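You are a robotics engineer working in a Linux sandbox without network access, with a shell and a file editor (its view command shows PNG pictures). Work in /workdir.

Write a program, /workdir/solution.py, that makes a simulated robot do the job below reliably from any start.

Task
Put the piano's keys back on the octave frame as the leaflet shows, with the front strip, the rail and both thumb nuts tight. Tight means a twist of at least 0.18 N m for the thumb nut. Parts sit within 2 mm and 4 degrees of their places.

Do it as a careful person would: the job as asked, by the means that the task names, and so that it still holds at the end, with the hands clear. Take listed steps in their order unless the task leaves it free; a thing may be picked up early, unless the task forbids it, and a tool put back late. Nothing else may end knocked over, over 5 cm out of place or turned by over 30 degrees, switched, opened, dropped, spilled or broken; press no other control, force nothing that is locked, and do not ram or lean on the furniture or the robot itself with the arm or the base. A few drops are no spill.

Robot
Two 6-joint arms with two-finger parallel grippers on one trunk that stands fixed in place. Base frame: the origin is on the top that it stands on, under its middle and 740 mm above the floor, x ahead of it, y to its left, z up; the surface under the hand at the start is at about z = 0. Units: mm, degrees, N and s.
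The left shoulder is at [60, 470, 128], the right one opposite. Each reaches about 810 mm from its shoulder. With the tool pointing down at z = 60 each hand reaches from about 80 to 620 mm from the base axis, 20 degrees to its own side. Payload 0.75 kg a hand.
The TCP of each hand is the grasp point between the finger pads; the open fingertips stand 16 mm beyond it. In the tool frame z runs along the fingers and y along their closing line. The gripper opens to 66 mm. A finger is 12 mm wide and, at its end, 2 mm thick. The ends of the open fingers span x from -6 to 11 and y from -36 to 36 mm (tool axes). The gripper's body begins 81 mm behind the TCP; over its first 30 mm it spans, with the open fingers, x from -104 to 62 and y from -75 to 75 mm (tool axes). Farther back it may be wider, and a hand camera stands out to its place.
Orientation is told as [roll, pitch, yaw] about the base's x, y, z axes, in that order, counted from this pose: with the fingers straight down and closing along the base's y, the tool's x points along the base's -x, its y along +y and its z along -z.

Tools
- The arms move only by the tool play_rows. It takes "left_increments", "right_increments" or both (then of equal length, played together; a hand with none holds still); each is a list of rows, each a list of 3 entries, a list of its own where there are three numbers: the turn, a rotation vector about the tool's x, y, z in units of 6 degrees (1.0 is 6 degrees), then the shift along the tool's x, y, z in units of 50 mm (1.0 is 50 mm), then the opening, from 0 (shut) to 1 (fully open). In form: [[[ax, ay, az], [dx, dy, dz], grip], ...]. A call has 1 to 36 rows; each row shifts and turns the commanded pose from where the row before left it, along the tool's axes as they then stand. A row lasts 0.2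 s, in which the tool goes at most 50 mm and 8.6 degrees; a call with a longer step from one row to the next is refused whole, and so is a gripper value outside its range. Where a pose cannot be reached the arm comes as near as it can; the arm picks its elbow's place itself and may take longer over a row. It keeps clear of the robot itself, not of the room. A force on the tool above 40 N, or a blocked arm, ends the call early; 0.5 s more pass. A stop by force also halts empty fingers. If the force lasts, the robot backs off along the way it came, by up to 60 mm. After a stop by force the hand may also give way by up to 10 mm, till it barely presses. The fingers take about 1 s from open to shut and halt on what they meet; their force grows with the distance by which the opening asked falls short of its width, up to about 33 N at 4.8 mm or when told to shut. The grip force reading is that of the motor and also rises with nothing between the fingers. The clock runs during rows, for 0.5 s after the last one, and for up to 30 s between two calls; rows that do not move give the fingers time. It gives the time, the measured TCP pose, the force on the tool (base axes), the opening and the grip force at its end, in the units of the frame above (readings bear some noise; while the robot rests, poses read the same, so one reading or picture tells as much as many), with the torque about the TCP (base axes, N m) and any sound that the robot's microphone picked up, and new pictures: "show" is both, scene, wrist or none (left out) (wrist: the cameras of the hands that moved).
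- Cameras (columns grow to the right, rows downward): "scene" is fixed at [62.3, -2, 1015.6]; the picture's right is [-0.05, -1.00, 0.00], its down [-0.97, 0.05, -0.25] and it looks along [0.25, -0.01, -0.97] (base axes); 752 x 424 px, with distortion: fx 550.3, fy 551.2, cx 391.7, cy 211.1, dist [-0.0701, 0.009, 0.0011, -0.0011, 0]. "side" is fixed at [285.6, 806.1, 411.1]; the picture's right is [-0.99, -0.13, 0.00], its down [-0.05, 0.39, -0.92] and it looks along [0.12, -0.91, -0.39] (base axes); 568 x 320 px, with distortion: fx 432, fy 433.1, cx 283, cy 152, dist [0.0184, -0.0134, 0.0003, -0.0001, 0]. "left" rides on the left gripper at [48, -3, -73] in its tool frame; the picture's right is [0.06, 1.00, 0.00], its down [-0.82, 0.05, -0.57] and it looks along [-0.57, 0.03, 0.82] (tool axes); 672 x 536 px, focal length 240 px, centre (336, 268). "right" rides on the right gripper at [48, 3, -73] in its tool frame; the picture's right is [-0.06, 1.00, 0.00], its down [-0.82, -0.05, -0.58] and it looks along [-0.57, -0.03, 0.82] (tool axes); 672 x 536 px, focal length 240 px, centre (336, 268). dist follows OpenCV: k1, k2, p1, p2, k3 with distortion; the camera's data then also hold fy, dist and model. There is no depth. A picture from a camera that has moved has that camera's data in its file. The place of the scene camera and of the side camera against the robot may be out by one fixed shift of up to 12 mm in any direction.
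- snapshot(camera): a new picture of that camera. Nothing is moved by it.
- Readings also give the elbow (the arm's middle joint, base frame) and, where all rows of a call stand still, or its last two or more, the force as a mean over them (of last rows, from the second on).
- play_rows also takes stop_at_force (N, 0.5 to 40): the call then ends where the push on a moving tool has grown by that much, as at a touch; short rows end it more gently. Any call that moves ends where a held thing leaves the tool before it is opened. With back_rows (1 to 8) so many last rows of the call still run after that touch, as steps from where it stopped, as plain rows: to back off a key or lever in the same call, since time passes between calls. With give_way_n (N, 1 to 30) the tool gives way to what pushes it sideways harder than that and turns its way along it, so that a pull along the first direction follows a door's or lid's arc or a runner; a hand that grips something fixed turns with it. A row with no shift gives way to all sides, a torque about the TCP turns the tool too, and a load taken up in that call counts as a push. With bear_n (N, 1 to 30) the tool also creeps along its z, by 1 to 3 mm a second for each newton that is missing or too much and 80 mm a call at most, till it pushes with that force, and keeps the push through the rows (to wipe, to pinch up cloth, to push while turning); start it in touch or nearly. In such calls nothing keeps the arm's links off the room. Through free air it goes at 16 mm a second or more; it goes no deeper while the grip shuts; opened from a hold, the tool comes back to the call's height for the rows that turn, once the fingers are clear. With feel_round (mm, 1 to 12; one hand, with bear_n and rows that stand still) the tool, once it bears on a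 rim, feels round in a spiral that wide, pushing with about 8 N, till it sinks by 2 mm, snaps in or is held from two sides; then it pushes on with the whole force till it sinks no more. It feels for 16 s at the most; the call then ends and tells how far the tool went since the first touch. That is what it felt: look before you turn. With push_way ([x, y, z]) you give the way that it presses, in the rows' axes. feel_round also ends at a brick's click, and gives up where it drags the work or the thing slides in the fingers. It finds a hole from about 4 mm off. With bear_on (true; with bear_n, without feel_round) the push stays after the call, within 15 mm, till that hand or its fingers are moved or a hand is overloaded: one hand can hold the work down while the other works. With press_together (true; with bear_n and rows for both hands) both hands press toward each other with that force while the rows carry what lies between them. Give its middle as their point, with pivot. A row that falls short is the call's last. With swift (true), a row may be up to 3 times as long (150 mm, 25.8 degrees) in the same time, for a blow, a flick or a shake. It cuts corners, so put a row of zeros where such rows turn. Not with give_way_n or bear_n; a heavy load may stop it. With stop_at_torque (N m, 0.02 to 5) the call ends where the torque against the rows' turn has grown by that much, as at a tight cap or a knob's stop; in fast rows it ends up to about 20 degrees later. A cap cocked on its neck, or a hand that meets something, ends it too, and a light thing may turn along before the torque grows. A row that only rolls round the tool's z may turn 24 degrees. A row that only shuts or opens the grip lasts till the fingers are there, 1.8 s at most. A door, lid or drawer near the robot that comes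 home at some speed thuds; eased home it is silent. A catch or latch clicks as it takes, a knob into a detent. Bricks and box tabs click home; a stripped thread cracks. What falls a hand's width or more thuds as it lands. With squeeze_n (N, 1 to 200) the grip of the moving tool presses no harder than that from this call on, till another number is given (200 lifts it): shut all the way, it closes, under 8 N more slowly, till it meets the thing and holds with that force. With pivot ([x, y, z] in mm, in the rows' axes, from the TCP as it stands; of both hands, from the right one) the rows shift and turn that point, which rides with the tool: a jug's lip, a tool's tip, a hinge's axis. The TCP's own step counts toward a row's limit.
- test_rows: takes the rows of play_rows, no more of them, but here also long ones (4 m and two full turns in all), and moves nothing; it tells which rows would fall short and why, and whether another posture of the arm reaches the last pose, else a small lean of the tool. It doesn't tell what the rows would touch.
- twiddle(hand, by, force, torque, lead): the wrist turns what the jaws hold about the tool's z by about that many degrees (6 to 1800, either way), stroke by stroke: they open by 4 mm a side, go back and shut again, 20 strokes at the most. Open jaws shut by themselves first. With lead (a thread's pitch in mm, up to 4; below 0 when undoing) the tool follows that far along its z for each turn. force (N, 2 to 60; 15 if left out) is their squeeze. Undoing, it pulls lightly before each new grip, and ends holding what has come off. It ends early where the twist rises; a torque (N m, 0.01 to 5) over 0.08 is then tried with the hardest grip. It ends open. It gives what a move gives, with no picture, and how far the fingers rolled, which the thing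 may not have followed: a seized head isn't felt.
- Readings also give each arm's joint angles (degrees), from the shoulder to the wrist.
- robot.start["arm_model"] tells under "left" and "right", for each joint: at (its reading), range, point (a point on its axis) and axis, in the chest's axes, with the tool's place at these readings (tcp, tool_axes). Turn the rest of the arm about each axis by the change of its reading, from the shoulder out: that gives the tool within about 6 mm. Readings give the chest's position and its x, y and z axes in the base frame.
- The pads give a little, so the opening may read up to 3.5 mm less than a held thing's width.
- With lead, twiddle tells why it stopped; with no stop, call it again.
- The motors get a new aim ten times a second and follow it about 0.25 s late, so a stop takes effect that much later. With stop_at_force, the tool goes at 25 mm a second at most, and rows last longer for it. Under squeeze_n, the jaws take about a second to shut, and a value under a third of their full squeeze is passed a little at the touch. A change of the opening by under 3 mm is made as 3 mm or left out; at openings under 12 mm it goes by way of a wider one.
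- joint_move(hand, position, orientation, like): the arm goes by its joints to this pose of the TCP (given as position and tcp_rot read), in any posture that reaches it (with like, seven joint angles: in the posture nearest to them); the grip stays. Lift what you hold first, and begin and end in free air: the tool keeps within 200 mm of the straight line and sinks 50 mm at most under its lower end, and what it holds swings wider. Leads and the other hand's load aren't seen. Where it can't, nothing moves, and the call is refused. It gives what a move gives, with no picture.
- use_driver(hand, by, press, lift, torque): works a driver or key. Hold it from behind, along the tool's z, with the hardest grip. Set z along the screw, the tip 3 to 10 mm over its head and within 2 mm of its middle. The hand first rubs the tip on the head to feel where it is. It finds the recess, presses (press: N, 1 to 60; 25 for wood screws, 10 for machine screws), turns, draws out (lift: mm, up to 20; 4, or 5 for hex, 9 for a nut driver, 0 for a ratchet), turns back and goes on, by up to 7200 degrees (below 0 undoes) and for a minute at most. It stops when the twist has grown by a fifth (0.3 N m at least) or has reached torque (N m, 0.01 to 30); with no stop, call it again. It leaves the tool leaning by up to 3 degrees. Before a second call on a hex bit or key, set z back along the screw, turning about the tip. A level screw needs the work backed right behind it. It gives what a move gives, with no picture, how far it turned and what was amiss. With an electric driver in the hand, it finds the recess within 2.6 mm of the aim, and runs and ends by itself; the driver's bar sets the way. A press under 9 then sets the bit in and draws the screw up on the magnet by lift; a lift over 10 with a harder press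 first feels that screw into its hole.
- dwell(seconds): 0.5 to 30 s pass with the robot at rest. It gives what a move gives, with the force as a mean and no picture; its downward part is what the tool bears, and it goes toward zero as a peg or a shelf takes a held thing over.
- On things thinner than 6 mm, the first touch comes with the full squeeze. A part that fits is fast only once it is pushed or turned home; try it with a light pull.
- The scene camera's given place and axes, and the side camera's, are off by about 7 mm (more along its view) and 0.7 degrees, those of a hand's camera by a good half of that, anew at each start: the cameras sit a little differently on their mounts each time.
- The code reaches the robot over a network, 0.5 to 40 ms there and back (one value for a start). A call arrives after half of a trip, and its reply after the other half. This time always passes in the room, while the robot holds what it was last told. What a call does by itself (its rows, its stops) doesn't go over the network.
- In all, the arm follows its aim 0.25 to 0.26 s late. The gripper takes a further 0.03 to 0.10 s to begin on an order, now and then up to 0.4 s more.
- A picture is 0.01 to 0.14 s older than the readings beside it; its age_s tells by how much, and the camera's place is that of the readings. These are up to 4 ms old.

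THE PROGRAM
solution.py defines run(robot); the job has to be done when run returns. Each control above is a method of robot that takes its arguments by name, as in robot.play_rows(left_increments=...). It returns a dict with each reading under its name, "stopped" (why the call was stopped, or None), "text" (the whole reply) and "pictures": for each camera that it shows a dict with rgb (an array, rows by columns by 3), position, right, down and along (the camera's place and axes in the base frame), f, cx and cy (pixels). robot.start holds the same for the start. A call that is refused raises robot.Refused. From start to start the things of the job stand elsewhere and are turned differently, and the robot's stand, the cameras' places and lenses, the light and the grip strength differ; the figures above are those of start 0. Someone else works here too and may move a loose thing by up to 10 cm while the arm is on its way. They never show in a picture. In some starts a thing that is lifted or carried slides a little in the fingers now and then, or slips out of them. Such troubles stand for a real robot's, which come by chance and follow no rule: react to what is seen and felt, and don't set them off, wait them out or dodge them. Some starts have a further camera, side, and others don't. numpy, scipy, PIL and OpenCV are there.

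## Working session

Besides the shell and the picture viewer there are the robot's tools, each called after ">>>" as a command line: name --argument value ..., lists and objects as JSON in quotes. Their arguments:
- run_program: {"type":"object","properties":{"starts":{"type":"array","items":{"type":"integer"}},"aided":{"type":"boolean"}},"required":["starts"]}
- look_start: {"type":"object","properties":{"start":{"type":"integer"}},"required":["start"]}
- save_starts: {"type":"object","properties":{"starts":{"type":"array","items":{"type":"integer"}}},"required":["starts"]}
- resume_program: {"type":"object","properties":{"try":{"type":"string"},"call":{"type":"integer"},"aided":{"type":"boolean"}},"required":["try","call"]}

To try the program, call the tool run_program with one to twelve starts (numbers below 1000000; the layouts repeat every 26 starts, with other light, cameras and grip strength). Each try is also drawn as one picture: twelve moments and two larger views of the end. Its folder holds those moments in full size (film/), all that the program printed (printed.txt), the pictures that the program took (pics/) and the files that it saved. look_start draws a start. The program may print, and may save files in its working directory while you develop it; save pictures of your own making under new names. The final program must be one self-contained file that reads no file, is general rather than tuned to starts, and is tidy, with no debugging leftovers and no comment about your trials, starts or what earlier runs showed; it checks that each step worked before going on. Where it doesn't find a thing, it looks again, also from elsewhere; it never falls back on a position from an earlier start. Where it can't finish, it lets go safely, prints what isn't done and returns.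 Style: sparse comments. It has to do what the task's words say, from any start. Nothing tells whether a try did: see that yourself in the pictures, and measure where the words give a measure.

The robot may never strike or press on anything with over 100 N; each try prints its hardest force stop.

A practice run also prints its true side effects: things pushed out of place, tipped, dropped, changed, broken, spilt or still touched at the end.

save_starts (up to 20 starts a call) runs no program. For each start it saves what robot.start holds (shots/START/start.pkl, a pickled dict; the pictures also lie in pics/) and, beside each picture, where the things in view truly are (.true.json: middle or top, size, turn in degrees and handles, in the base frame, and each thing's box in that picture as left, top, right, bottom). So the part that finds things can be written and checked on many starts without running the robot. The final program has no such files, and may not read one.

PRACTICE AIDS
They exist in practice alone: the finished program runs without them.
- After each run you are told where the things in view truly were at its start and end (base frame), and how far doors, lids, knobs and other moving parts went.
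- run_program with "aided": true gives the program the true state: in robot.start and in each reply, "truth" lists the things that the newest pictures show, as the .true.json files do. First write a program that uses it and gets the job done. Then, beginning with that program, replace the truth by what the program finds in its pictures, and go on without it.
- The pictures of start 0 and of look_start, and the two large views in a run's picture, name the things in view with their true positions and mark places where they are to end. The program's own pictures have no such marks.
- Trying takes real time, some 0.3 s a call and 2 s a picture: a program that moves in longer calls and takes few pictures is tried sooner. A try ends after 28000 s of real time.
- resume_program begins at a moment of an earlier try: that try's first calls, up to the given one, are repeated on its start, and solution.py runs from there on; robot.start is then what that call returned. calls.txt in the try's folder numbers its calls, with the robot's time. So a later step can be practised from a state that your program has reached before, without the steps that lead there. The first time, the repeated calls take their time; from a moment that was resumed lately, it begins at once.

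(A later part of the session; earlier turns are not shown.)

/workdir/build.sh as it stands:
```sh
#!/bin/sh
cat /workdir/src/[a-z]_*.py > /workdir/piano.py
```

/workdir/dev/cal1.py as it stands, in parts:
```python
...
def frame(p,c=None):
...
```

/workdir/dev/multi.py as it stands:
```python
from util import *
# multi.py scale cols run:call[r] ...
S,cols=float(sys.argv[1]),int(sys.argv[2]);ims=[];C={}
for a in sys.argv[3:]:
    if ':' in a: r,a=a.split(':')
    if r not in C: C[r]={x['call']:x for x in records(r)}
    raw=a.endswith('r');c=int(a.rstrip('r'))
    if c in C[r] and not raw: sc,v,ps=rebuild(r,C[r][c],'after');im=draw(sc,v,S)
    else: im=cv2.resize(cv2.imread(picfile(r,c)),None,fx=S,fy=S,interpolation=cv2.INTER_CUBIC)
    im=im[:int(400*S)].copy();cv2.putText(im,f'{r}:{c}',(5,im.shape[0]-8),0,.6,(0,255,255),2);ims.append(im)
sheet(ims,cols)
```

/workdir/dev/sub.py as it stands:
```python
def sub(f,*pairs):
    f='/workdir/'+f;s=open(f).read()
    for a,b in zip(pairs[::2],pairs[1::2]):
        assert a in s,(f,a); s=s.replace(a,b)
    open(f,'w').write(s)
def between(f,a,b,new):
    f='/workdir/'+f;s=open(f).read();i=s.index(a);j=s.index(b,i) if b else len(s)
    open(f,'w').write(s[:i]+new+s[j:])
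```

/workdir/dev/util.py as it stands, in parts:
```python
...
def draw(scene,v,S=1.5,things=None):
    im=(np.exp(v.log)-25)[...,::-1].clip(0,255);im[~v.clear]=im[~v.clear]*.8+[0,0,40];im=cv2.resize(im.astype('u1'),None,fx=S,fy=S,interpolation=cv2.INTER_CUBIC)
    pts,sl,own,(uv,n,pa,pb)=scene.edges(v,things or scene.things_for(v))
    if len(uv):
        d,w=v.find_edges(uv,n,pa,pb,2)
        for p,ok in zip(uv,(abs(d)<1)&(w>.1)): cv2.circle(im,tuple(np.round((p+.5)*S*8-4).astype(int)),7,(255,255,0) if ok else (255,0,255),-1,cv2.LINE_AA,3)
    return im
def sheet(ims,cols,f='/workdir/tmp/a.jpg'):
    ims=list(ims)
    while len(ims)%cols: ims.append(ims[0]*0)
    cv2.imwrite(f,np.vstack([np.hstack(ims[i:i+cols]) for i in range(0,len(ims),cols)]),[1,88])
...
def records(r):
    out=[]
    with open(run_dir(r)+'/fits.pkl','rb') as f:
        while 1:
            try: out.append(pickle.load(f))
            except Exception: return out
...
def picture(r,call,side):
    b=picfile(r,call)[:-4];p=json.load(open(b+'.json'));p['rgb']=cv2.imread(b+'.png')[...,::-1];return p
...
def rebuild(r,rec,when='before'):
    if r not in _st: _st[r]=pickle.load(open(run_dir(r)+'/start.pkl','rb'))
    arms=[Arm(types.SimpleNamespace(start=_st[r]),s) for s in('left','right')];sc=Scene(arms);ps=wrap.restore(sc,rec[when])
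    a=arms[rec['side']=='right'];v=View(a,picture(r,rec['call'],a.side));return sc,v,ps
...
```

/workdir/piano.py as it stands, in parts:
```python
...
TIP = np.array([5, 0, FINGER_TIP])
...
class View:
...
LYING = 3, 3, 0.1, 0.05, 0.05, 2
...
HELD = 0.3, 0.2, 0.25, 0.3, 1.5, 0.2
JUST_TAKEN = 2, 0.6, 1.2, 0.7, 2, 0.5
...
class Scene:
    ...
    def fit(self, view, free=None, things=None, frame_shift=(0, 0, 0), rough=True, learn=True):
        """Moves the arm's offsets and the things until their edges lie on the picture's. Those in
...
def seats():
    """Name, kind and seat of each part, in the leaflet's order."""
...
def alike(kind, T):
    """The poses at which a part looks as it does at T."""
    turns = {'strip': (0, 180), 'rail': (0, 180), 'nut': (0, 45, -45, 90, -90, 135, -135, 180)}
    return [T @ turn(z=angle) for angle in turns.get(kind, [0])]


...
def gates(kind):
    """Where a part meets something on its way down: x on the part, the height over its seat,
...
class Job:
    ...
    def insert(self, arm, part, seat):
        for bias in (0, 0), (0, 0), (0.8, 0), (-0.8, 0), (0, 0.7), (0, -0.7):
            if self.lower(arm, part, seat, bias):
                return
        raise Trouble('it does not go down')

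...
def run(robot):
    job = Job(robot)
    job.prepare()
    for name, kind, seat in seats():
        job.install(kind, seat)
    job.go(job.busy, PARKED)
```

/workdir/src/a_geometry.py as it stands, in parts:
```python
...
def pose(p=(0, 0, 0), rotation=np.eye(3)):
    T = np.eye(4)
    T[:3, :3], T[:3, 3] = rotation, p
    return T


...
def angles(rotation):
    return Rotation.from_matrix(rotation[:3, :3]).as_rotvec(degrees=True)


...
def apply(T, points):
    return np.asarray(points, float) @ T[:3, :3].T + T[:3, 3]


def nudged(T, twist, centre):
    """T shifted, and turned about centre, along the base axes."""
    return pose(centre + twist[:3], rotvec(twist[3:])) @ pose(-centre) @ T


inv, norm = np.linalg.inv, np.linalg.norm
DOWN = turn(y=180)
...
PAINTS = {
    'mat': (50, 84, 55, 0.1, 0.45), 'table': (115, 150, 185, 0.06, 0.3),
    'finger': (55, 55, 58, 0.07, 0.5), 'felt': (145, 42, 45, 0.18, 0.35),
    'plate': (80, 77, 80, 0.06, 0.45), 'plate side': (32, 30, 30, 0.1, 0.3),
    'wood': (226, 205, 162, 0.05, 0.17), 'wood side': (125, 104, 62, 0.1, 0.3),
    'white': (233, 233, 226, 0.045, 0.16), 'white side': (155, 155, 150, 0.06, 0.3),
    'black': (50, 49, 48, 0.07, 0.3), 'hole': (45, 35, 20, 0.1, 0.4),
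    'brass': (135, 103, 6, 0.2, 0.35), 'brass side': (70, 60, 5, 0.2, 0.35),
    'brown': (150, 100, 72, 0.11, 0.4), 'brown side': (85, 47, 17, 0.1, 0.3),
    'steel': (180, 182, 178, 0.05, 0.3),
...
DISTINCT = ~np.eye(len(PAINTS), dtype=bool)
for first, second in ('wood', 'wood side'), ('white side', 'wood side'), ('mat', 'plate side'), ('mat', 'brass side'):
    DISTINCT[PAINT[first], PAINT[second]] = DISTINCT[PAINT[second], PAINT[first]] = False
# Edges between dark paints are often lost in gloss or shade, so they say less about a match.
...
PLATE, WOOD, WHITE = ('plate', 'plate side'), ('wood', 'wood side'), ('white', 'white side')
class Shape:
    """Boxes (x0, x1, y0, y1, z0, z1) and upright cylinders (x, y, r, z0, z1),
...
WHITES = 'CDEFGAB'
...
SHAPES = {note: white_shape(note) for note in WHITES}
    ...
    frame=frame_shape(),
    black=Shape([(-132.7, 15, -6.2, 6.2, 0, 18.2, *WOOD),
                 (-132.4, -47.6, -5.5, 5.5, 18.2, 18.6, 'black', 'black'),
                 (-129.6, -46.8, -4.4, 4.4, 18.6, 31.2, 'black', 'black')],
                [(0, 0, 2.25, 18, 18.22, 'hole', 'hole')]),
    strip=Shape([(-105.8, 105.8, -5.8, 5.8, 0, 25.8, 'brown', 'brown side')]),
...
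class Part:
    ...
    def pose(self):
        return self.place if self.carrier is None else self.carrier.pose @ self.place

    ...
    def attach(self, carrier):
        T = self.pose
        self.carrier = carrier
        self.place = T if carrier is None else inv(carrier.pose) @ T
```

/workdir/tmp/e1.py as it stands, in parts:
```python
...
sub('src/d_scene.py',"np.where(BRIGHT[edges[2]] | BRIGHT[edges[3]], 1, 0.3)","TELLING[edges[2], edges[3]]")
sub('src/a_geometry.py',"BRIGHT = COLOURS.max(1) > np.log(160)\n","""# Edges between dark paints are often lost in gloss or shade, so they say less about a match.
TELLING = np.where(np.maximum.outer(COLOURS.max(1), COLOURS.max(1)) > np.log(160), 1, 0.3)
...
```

View /workdir/tmp/a.jpg

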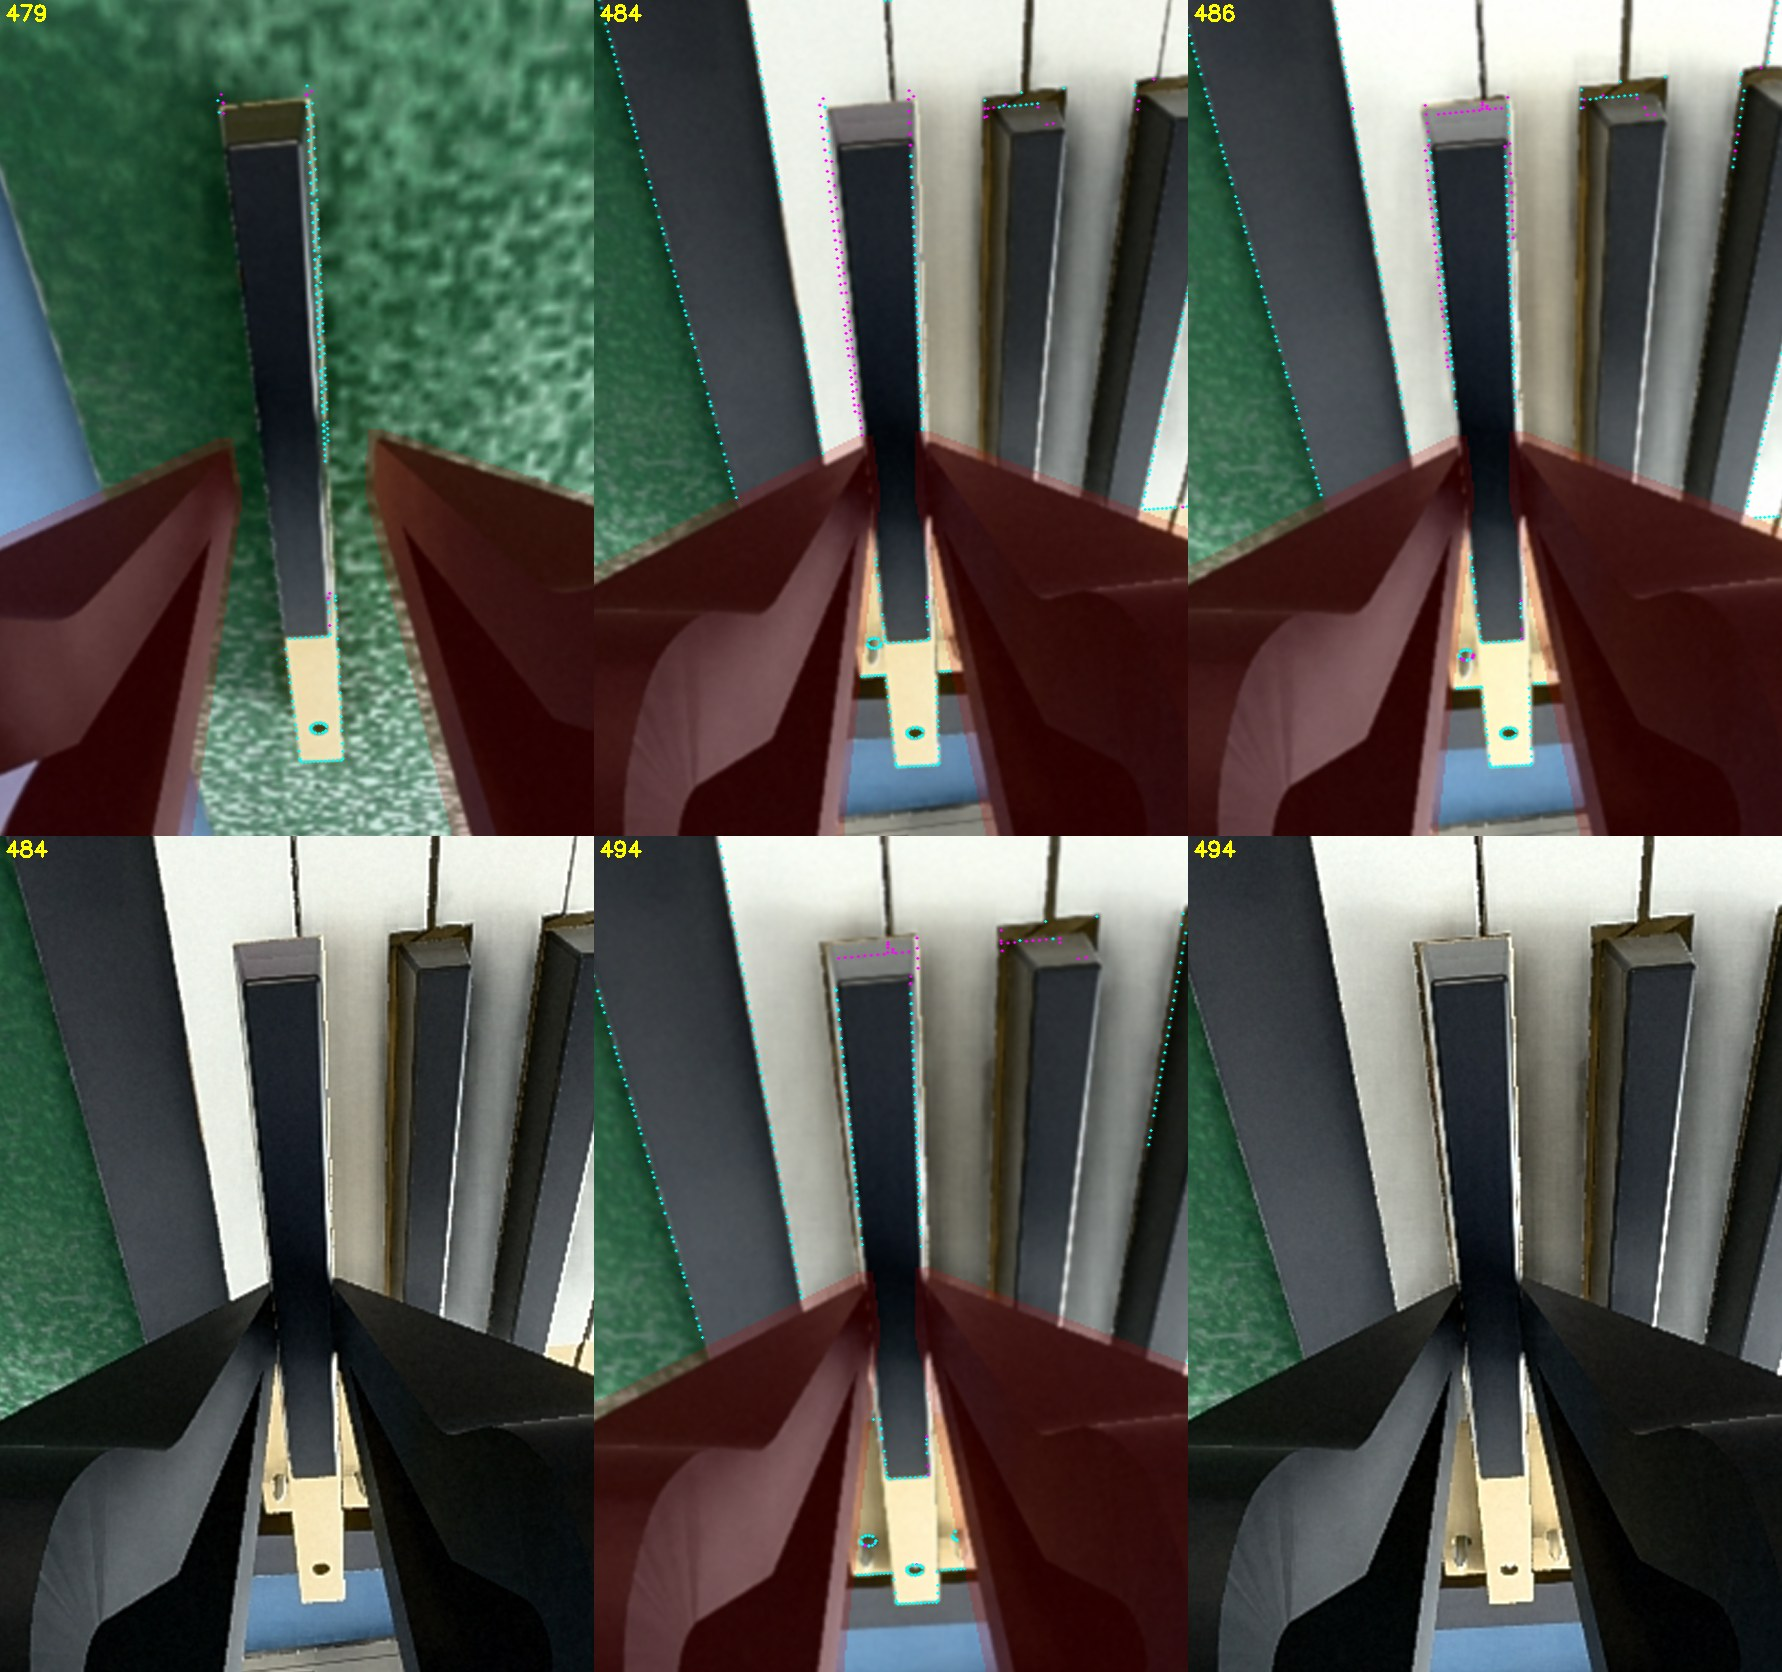

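```bash
cd /workdir && cat dev/ba.py dev/t12.py dev/t13.py; python dev/multi.py 1.1 2 021_39:512 514 518 522 553 564
```

```text
from util import *
from scipy.spatial import cKDTree
P0=dict(px0=-113.3,px1=114,py=117.5,pz=26.2,r0=-71.4,r1=-16.4,r2=93.5,wx=11,wy=86,wz=33.8,fx=8.75,fy=84.8,fz=36,
 bo=116.6,bi=107,bw=96.4,bx0=-113.2,bx1=-110,bx2=-96,bx3=-88.3,bz=47.7,sx=66.5,sy=104,pr=8.7,ptop=57,sr=3,stop=83,
 kb=15,kc=-44.9,ks=-134.7,kf=-186,kh=11.3,w1=6.6,w2=6.3,kz=18.2,kt=19.8,hr=2.4,dx=-168.4,dr=8.2,lip=.3,seatx=93.5,seatz=36,y0=75.2,d0=14.1,y1=5.04,d1=13.43,
 bf=-133.3,bwid=6.2,tb=-132.8,tw=5.85,tf=-129.5,te=-47.2,tt=4.5,tz=31.6,sl=106,sw=5.8,sh=26,rl=116,rw=14,rz=14,rh=104,rr=3.4)
if os.path.exists('tmp/ba.json'): P1=json.load(open('tmp/ba.json'))
else: P1={}
N=list(P0);p0=np.array([P0[k] for k in N],float);p=np.array([P1.get(k,P0[k]) for k in N],float)
def model(p):
    g=types.SimpleNamespace(**dict(zip(N,p)));S={}
    B=[(g.px0,g.px1,-g.py,g.py,12,g.pz,*PLATE)];C=[]
    for x in(g.r0,g.r1,g.r2): B+=[(x-g.wx,x+g.wx,-g.wy,g.wy,g.pz,g.wz,*WOOD),(x-g.fx,x+g.fx,-g.fy,g.fy,g.wz,g.fz,'felt','felt')]
    for s in(-1,1):
        B+=[(a,b,s*c,s*d,g.pz,g.bz,*PLATE) for a,b,c,d in((g.bx0,g.bx3,g.bi,g.bo),(g.bx0,g.bx1,g.bw,g.bi),(g.bx2,g.bx3,g.bw,g.bi))]
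        C+=[(g.sx,s*g.sy,g.pr,g.pz,g.ptop,*PLATE),(g.sx,s*g.sy,g.sr,g.ptop,g.stop,'steel','steel')]
    S['frame']=Shape(B,C);Y=dict(zip(NOTES,[g.y0-g.d0*i for i in range(5)]+[g.y1-g.d1*i for i in range(7)]))
    for i,n in enumerate(WHITES):
        y,w=(3-i)*23.5-Y[n],g.w1 if n in 'CDE' else g.w2
        S[n]=Shape([(g.kf+1.5,g.ks,y-g.kh,y+g.kh,0,g.kz,*WOOD),(g.ks,g.kb,-w,w,0,g.kz,*WOOD),(g.kf+g.lip,g.kf+1.5,y-g.kh,y+g.kh,0,g.kz,*WHITE),
          (g.kf,g.ks,y-g.kh,y+g.kh,g.kz,g.kt,*WHITE),(g.ks,g.kc,-w,w,g.kz,g.kt,*WHITE)],[(0,0,g.hr,g.kz-.2,g.kz+.02,'hole','hole'),(g.dx,y,g.dr,g.kt-.2,g.kt+.02,n,n)])
    S['black']=Shape([(g.bf,g.kb,-g.bwid,g.bwid,0,g.kz,*WOOD),(g.tb,g.te-.8,-g.tw,g.tw,g.kz,g.kz+.4,'black','black'),(g.tf,g.te,-g.tt,g.tt,g.kz+.4,g.tz,'black','black')],[(0,0,g.hr,g.kz-.2,g.kz+.02,'hole','hole')])
    S['strip']=Shape([(-g.sl,g.sl,-g.sw,g.sw,0,g.sh,'brown','brown side')])
    S['rail']=Shape([(-g.rl,g.rl,-g.rw,g.rw,2,g.rz,*PLATE)],[(x,0,g.rr,g.rz-.2,g.rz+.02,'hole','hole') for x in(-g.rh,g.rh)])
    S['nut']=SHAPES['nut']
    return S,{n:np.array([g.seatx,Y[n],g.seatz]) for n in NOTES}
V=[]
for r,every in eval(sys.argv[1]):
    rs=[x for x in records(r) if x['match'].get(-1,0)>.6]
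    odd=[x for x in rs if any(c in('left','right') and k in('strip','rail') for k,_,c in x['after']['parts'])]
    for x in rs[::every]+odd[::2]:
        sc,v,ps=rebuild(r,x,'after');v.log=v.log.astype('f2');v.light=v.light.astype('f2');th=[t for t in sc.things_for(v) if x['match'].get(-1 if t is sc.frame else ps.index(t),1)>.5]
        for t in th:
            t.note=min(NOTES,key=lambda n:abs(PIN_Y[n]-t.place[1,3])) if t.carrier is sc.frame and t.kind in(*WHITES,'black') else None
        V.append((sc,v,th,v.T.copy(),[t.pose.copy() for t in th],np.zeros(6*len(th)),[t.carrier for t in th]))
        for t in th: t.carrier=None
print(len(V))
for reach in eval(sys.argv[2]):
    p=p+1e-3*np.random.rand(len(p));S,seat=model(p);SHAPES.update(S);D={k:[] for k in S};DS={k:[] for k in seat}
    for i in range(len(p)):
        q=p.copy();q[i]+=1e-6;S2,s2=model(q)
        for k in S: D[k].append((S2[k].points-S[k].points)/1e-6)
        for k in seat: DS[k].append((s2[k]-seat[k])/1e-6)
    D={k:np.stack(d,2) for k,d in D.items()};DS={k:np.array(d).T for k,d in DS.items()};tree={k:cKDTree(s.points) for k,s in S.items()}
    H=np.zeros((len(p),)*2);b=np.zeros(len(p));good=tot=0
    for sc,v,th,T0,poses,x,car in V:
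        v.log,v.light=v.log.astype('f4'),v.light.astype('f4');F=poses[0]
        sp=np.ravel([(5,5,5,2,2,2)]+[(3,3,.15,.1,.1,2) if c is None else (.3,.3,.2,.3,.15,.15) if c is sc.frame else (3,3,3,2,2,2) for c in car[1:]]);Pn=np.diag(sp**-2.)
        for it in range(3):
            v.T=nudged(T0,x[:6],T0[:3,3])
            for i,t in enumerate(th):
                T=F@pose(seat[t.note]) if t.note else poses[i];t.place=nudged(T,x[6*i:6*i+6],apply(T,t.shape.centre)) if i else T
            pts,sl,own,e=sc.edges(v,th);d,w=v.find_edges(*e,reach);J=np.zeros((len(pts),len(x)));G=np.zeros((len(pts),len(p)))
            J[:,:6]=-twist_columns(sl,pts,v.T[:3,3])
            for i,t in enumerate(th):
                k=own==i
                if i: J[k,6*i:6*i+6]=twist_columns(sl[k],pts[k],t.centre)
                if it==2 and k.any():
                    loc=sl[k]@t.pose[:3,:3];G[k]=np.einsum('na,nap->np',loc,D[t.kind][tree[t.kind].query(apply(inv(t.pose),pts[k]))[1]])+(loc@DS[t.note] if t.note else 0)
            st,_,ok=solve_edges(J,d,w,Pn,x,min(reach,3));x+=st
        r=d-J@st;w=w/(1+(r/(reach/2.5))**2)**2/1.44;A=J.T@(J*w[:,None])+Pn;Bm=J.T@(G*w[:,None]);K=np.linalg.solve(A,Bm)
        H+=G.T@(G*w[:,None])-Bm.T@K;b+=G.T@(w*r)-K.T@(J.T@(w*r)-Pn@x);good+=ok.sum();tot+=len(ok)
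        v.log,v.light=v.log.astype('f2'),v.light.astype('f2')
    pr=np.eye(len(p))*len(V)/30/1.2**2;C=inv(H+pr);p=p+C@(b-pr@(p-p0));print(reach,round(good/tot,4),flush=True)
json.dump(dict(zip(N,p)),open('tmp/ba.json','w'))
print(' '.join(f'{k}={a:.2f}({a-c:+.1f})' for k,a,c in zip(N,p,p0)))
from util import *
R=[]
for r in('019_1','019_3','019_13','017_10','017_13'):
    rs=[x for x in records(r) if x['k'].get('rough',True) and not x['things'] and x['match']]
    bad=[x for x in rs if min([x['match'].get(-1,1)]+[x['match'].get(i,0) for i in x['free']])<.7]
    R+=[(r,x) for x in bad[::max(1,len(bad)//12)]+rs[::12]]
res=[]
for cfg in eval(sys.argv[1]):
    piano.RIDGE,piano.POWER=cfg;o=[]
    for r,x in R:
        sc,v,ps=rebuild(r,x);m=refit(sc,v,ps,x);o.append([m.get(sc.frame,0)]+[min([m.get(ps[i],0) for i in x['free']],default=1)])
    o=np.array(o);print(cfg,len(o),o.mean(0)*100,(o<.6).sum(0),flush=True)
from util import *
for cfg in eval(sys.argv[1]):
  piano.RIDGE,piano.POWER=cfg;o=[]
  for a in sys.argv[2:]:
    if ':' in a: r,a=a.split(':')
    x=[x for x in records(r) if x['call']==int(a)][0];sc,v,ps=rebuild(r,x);x['k']['rough']=True
    held=[i for i,p in enumerate(ps) if p.carrier is v.arm];x['free']=x['free'] or {held[0]:HELD}
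    m=refit(sc,v,ps,x);p=ps[list(x['free'])[0]];o.append(f"{a}: {m.get(sc.frame,0):.2f} {m.get(p,0):.2f}"+(f' p{angles(p.place@DOWN)[1]:.1f}' if p.kind=='strip' and held else ''))
  print(cfg,*o,sep=' | ')
```

View /workdir/tmp/a.jpg

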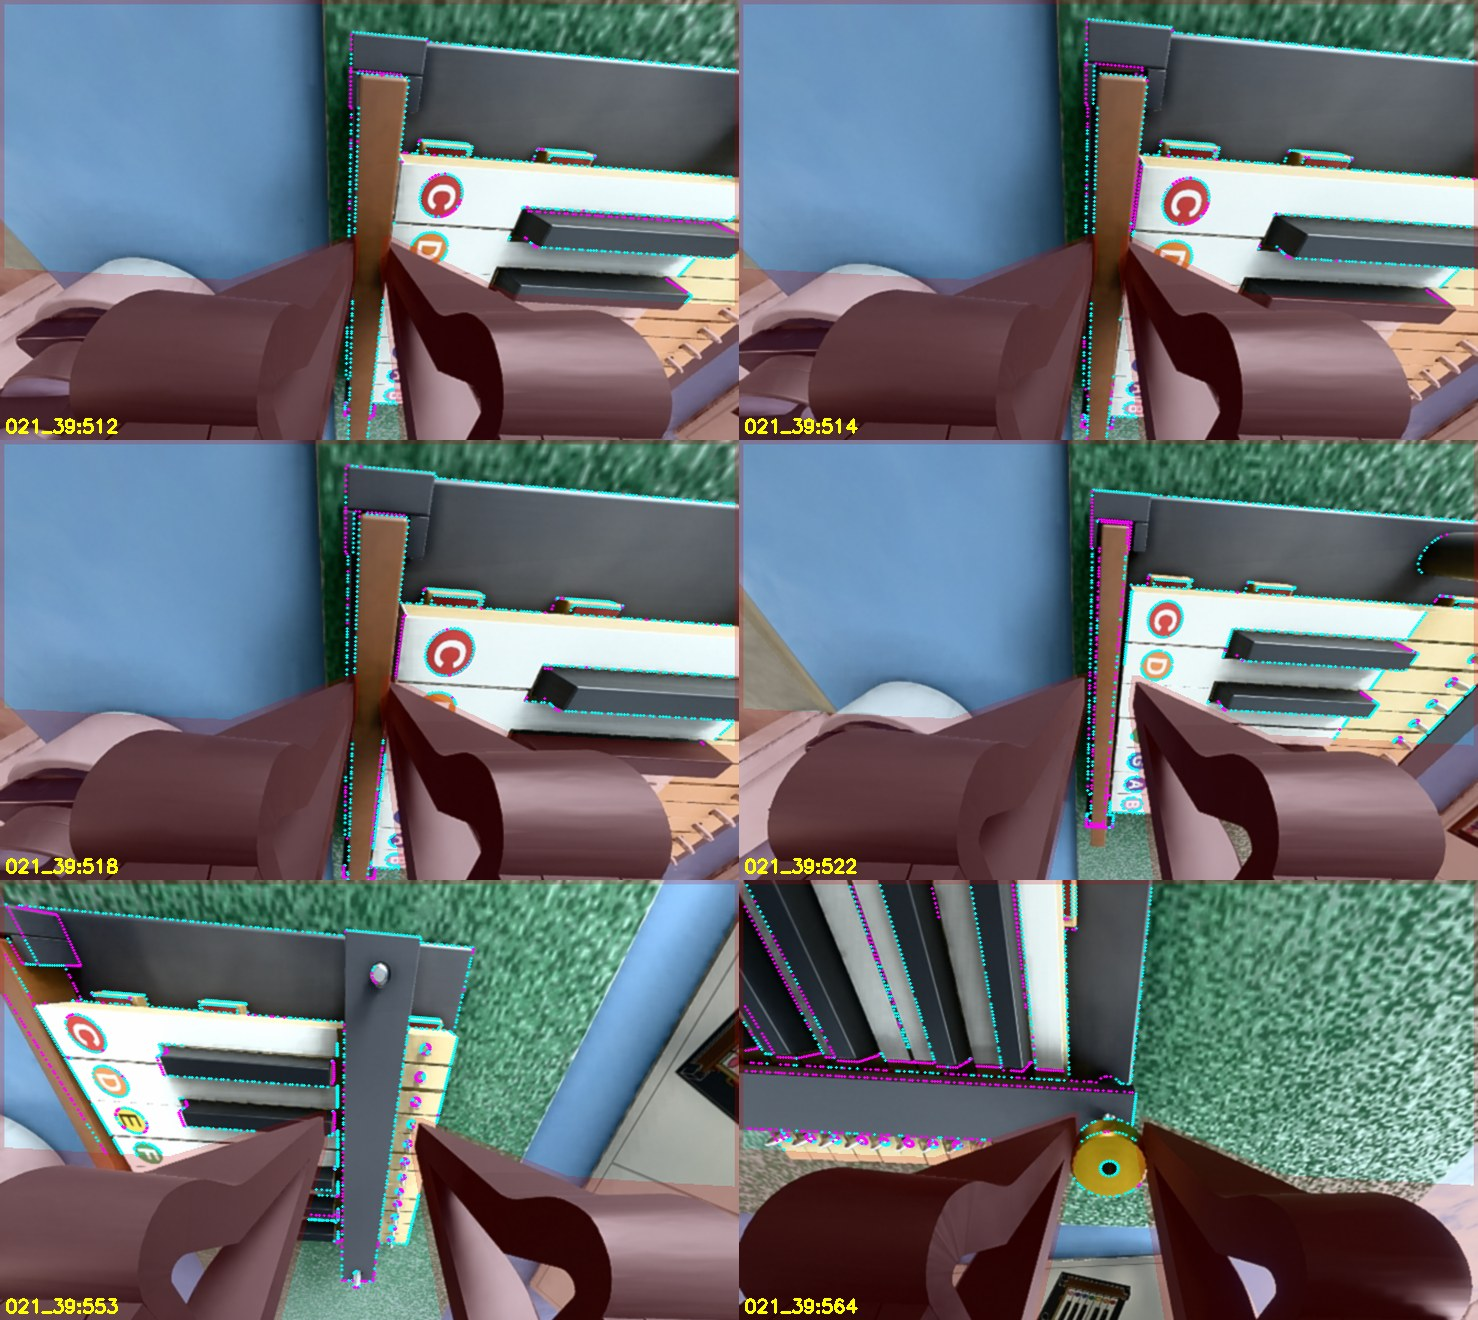

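```bash
cd /workdir && cat > tmp/e.py <<'E'
import sys;sys.path.insert(0,'dev')
from sub import *
sub('src/a_geometry.py',
"""    'black': (50, 49, 48, 0.07, 0.3), 'hole': (45, 35, 20, 0.1, 0.4),
""","""    'black': (50, 49, 48, 0.07, 0.3), 'hole': (45, 35, 20, 0.1, 0.4),
    'black front': (95, 90, 65, 0.2, 0.5), 'gloss': (95, 90, 65, 0.2, 0.5),
""",
"""for first, second in ('wood', 'wood side'), ('white side', 'wood side'), ('mat', 'plate side'), ('mat', 'brass side'):
""","""for first, second in [('wood', 'wood side'), ('white side', 'wood side'), ('mat', 'plate side'), ('mat', 'brass side'),
                      *(('gloss', name) for name in PAINTS if name != 'black')]:
""",
"""    black=Shape([(-132.7, 15, -6.2, 6.2, 0, 18.2, *WOOD),
                 (-132.4, -47.6, -5.5, 5.5, 18.2, 18.6, 'black', 'black'),
                 (-129.6, -46.8, -4.4, 4.4, 18.6, 31.2, 'black', 'black')],
""","""    black=Shape([(-132.5, 15, -6.2, 6.2, 0, 18.2, *WOOD),
                 (-132.5, -46.8, -6.6, 6.6, 18.2, 18.3, 'gloss', 'gloss'),
                 (-132.5, -127, -5.5, 5.5, 18.3, 18.4, 'black front', 'black front'),
                 (-127, -46.8, -4.4, 4.4, 18.3, 31.2, 'black', 'gloss')],
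""")
sub('dev/ba.py',"""Shape([(g.bf,g.kb,-g.bwid,g.bwid,0,g.kz,*WOOD),(g.tb,g.te-.8,-g.tw,g.tw,g.kz,g.kz+.4,'black','black'),(g.tf,g.te,-g.tt,g.tt,g.kz+.4,g.tz,'black','black')]""",
"""Shape([(g.bf,g.kb,-g.bwid,g.bwid,0,g.kz,*WOOD),(g.bf,g.te,-6.6,6.6,g.kz,g.kz+.1,'gloss','gloss'),(g.bf,g.tf2,-5.5,5.5,g.kz+.1,g.kz+.2,'black front','black front'),(g.tf2,g.te,-g.tt,g.tt,g.kz+.1,g.tz,'black','gloss')]""",
"tf=-129.5","tf2=-127","tb=-132.8,tw=5.85,","",
"    odd=[x for x in rs if any(c in('left','right') and k in('strip','rail') for k,_,c in x['after']['parts'])]",
"    odd=[x for x in records(r) if any(x['after']['parts'][i][0]=='black' and x['after']['parts'][i][2]!='frame' and m>.6 and (i in x['free'] or x['after']['parts'][i][2]) for i,m in x['match'].items() if i>=0)]",
"odd[::2]","odd[::4]")
E
python tmp/e.py && ./build.sh && cp tmp/ba.json tmp/ba_old.json && for r in runs/019* runs/02*; do echo $r $(grep -c "^\[[0-9]*\]    black \[" $r/log.txt); done; time python dev/ba.py "[('019_1',14),('021_39',14),('021_27',14),('019_3',20)]" "[4,3,2,2]"
```

```text
runs/019_start0 0
runs/019_start1 45
runs/019_start13 0
runs/019_start3 0
runs/020_start0 0
runs/020_start10 0
runs/020_start3 0
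runs/021_start26 0
runs/021_start27 5
runs/021_start29 0
runs/021_start39 70
88
4 0.8427
3 0.8542
2 0.8593
2 0.8596
px0=-113.29(+0.0) px1=114.01(+0.0) py=117.62(+0.1) pz=25.40(-0.8) r0=-71.41(-0.0) r1=-16.36(+0.0) r2=93.69(+0.2) wx=10.98(-0.0) wy=85.93(-0.1) wz=33.57(-0.2) fx=8.73(-0.0) fy=84.86(+0.1) fz=35.88(-0.1) bo=115.92(-0.7) bi=106.61(-0.4) bw=96.61(+0.2) bx0=-112.85(+0.4) bx1=-110.05(-0.0) bx2=-95.77(+0.2) bx3=-88.20(+0.1) bz=47.37(-0.3) sx=66.55(+0.0) sy=103.96(-0.0) pr=8.59(-0.1) ptop=56.90(-0.1) sr=2.65(-0.4) stop=82.69(-0.3) kb=15.05(+0.0) kc=-44.89(+0.0) ks=-134.64(+0.1) kf=-186.40(-0.4) kh=11.24(-0.1) w1=6.60(+0.0) w2=6.30(-0.0) kz=18.27(+0.1) kt=19.71(-0.1) hr=2.27(-0.1) dx=-168.77(-0.4) dr=8.36(+0.2) lip=0.42(+0.1) seatx=93.34(-0.2) seatz=35.94(-0.1) y0=75.18(-0.0) d0=14.09(-0.0) y1=4.95(-0.1) d1=13.40(-0.0) bf=-132.97(+0.3) bwid=6.32(+0.1) tf2=-127.81(-0.8) te=-47.24(-0.0) tt=4.46(-0.0) tz=31.23(-0.4) sl=105.94(-0.1) sw=5.72(-0.1) sh=25.70(-0.3) rl=115.69(-0.3) rw=13.89(-0.1) rz=14.01(+0.0) rh=104.38(+0.4) rr=3.51(+0.1)
real	1m46.303s
user	3m7.060s
sys	0m5.388s
```

```bash
cd /workdir && sed -i 's/(-132.5, /(-132.8, /; s/-132.8, -127, /-132.8, -127.7, /; s/(-127, -46.8, -4.4, 4.4/(-127.7, -47.1, -4.45, 4.45/; s/-132.8, -46.8, -6.6/-132.8, -47.1, -6.6/; s/(-132.8, 15, -6.2, 6.2/(-132.8, 15, -6.3, 6.3/' src/a_geometry.py && ./build.sh && grep -A4 "black=Shape" src/a_geometry.py && cat > dev/replay.py <<'E'
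"""replay.py kinds run...: refits each pick+insert episode with the present code; prints offsets from the seat"""
from util import *
np.set_printoptions(precision=1,suppress=True,linewidth=220,floatmode='fixed',sign=' ')
kinds=sys.argv[1].replace('white',','.join(WHITES)).split(',');verbose='-v' in sys.argv
for r in [a for a in sys.argv[2:] if a[0]!='-']:
    R=records(r);R=[x for i,x in enumerate(R) if i==0 or x['call']!=R[i-1]['call']]
    held=lambda x: next((i for i,p in enumerate(x['before']['parts']) if p[2]==x['side']),None)
    for n in range(3,len(R)):
        i=held(R[n])
        if i is None or held(R[n-1]) is not None or R[n]['before']['parts'][i][0] not in kinds: continue
        sc,v,ps=rebuild(r,R[n-3]);arm=v.arm;T=R[n-1]['after']['parts'][i][1];p=min(ps,key=lambda p:norm(p.centre-apply(T,SHAPES[R[n]['before']['parts'][i][0]].centre)));out=[]
        for k,x in enumerate(R[n-3:]):
            if k>3 and held(x) is None: break
            if k==3:
                p.attach(arm);across=p.place[:3,1]*np.sign(p.place[1,1]);p.place=nudged(p.place,np.r_[0,0,0,np.degrees(np.cross(across,[0,1,0]))],TIP);p.place[1,3]=0;first=apply(inv(p.place),TIP)
            a=x['before']['arms'][arm.side=='right'];arm.gap,arm.q=a['gap'],a['q'];v=View(arm,picture(r,x['call'],arm.side))
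            m=sc.fit(v,{p:[(8,8,.1,.05,.05,4),LYING,LYING,JUST_TAKEN,HELD][min(k,4)]},rough=k<4)
            if k<3: continue
            seat=min((T for _,kd,s in seats() if kd==p.kind for T in alike(kd,s)),key=lambda T:norm(sc.frame.pose@T-p.pose));marks=gates(p.kind)[[0,-1],:1]*[1,0,0]
            off=apply(inv(sc.frame.pose@seat)@p.pose,marks)-marks;out.append(np.r_[off.ravel(),m.get(sc.frame,0)*100,m.get(p,0)*100])
            if verbose: print('  ',x['call'],out[-1],apply(inv(p.place),TIP),angles(p.place@DOWN))
            if '-d%d'%x['call'] in sys.argv: sheet([draw(sc,v,2.5)],1)
        o=np.array(out);lim=gates(p.kind)[0,1]-4;e=o[(o[:,2]<lim)&(abs(o[:,0])<9)]
        print(r,R[n]['call'],arm.side[0],p.kind,'engaged',e[:,[0,1,4]].mean(0) if len(e) else None,len(e),'minmatch',o[:,6:].min(0),'hand',first,apply(inv(p.place),TIP),angles(p.place@DOWN),flush=True)
E
python dev/replay.py black 021_39 021_27 > tmp/r1.txt & python dev/replay.py black 019_1 > tmp/r2.txt; wait; cat tmp/r1.txt tmp/r2.txt
```

```text
    black=Shape([(-132.8, 15, -6.3, 6.3, 0, 18.2, *WOOD),
                 (-132.8, -47.1, -6.6, 6.6, 18.2, 18.3, 'gloss', 'gloss'),
                 (-132.8, -127.7, -5.5, 5.5, 18.3, 18.4, 'black front', 'black front'),
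                 (-127.7, -47.1, -4.45, 4.45, 18.3, 31.2, 'black', 'gloss')],
                [(0, 0, 2.25, 18, 18.22, 'hole', 'hole')]),
021_39 252 r black engaged None 0 minmatch [ 94.5  86.0] hand [-80.3   0.0  23.3] [-80.9   0.1  23.4] [ 0.1 -0.0  0.1]
021_39 267 l black engaged [ 0.5 -0.1 -0.2] 4 minmatch [ 79.7  87.2] hand [-81.0   0.0  22.2] [-81.2   0.2  21.6] [-1.1  0.6 -0.3]
021_39 307 r black engaged None 0 minmatch [ 95.8  87.7] hand [-77.3  -0.0  23.6] [-77.1  -0.0  22.8] [ 0.1  0.4  0.2]
021_39 326 l black engaged [-0.1 -0.0 -0.3] 2 minmatch [ 84.5  93.6] hand [-79.3  -0.0  22.9] [-79.6   0.2  22.5] [-0.9 -0.5 -0.2]
021_39 356 r black engaged [-0.1  0.1  0.8] 4 minmatch [ 88.4  71.1] hand [-78.5  -0.0  23.7] [-79.3   0.1  24.0] [-1.0 -7.0  0.0]
021_39 407 r black engaged [ 0.5  0.5  1.1] 4 minmatch [ 79.2  80.2] hand [-80.3   0.0  22.1] [-81.5   0.0  22.9] [ -0.3 -14.6   0.2]
021_39 482 r black engaged [ 0.2 -0.1  0.4] 4 minmatch [ 71.5  91.8] hand [-81.2   0.0  23.5] [-81.9   0.0  23.0] [ 0.2 -0.8 -0.0]
021_27 276 r black engaged None 0 minmatch [ 83.4  91.7] hand [-79.6   0.0  22.2] [-80.6   0.3  21.5] [-0.5 -4.5 -0.2]
019_1 262 r black engaged [ 1.1 -0.4  0.1] 11 minmatch [ 76.2  74.1] hand [-79.7   0.0  22.0] [-79.8   0.4  22.3] [-1.0  0.2 -0.4]
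019_1 303 r black engaged [-0.0  0.1 -0.5] 4 minmatch [ 82.6  75.3] hand [-80.8   0.0  24.2] [-81.2   0.1  24.3] [-0.4 -1.8  0.1]
019_1 336 r black engaged [-0.0 -0.3  0.3] 6 minmatch [ 71.3  77.5] hand [-78.0   0.0  21.9] [-77.6   0.2  21.4] [-0.6  0.2 -0.1]
019_1 365 r black engaged [ 1.4 -0.2 -0.8] 5 minmatch [ 71.3  75.2] hand [-80.1   0.0  23.1] [-80.0   0.1  22.8] [-0.1 -0.3 -0.1]
019_1 394 r black engaged [ 0.8 -0.0 -0.3] 6 minmatch [ 76.7  82.9] hand [-80.2   0.0  22.4] [-81.3   0.0  21.7] [ 0.2 -0.1  0.1]
```

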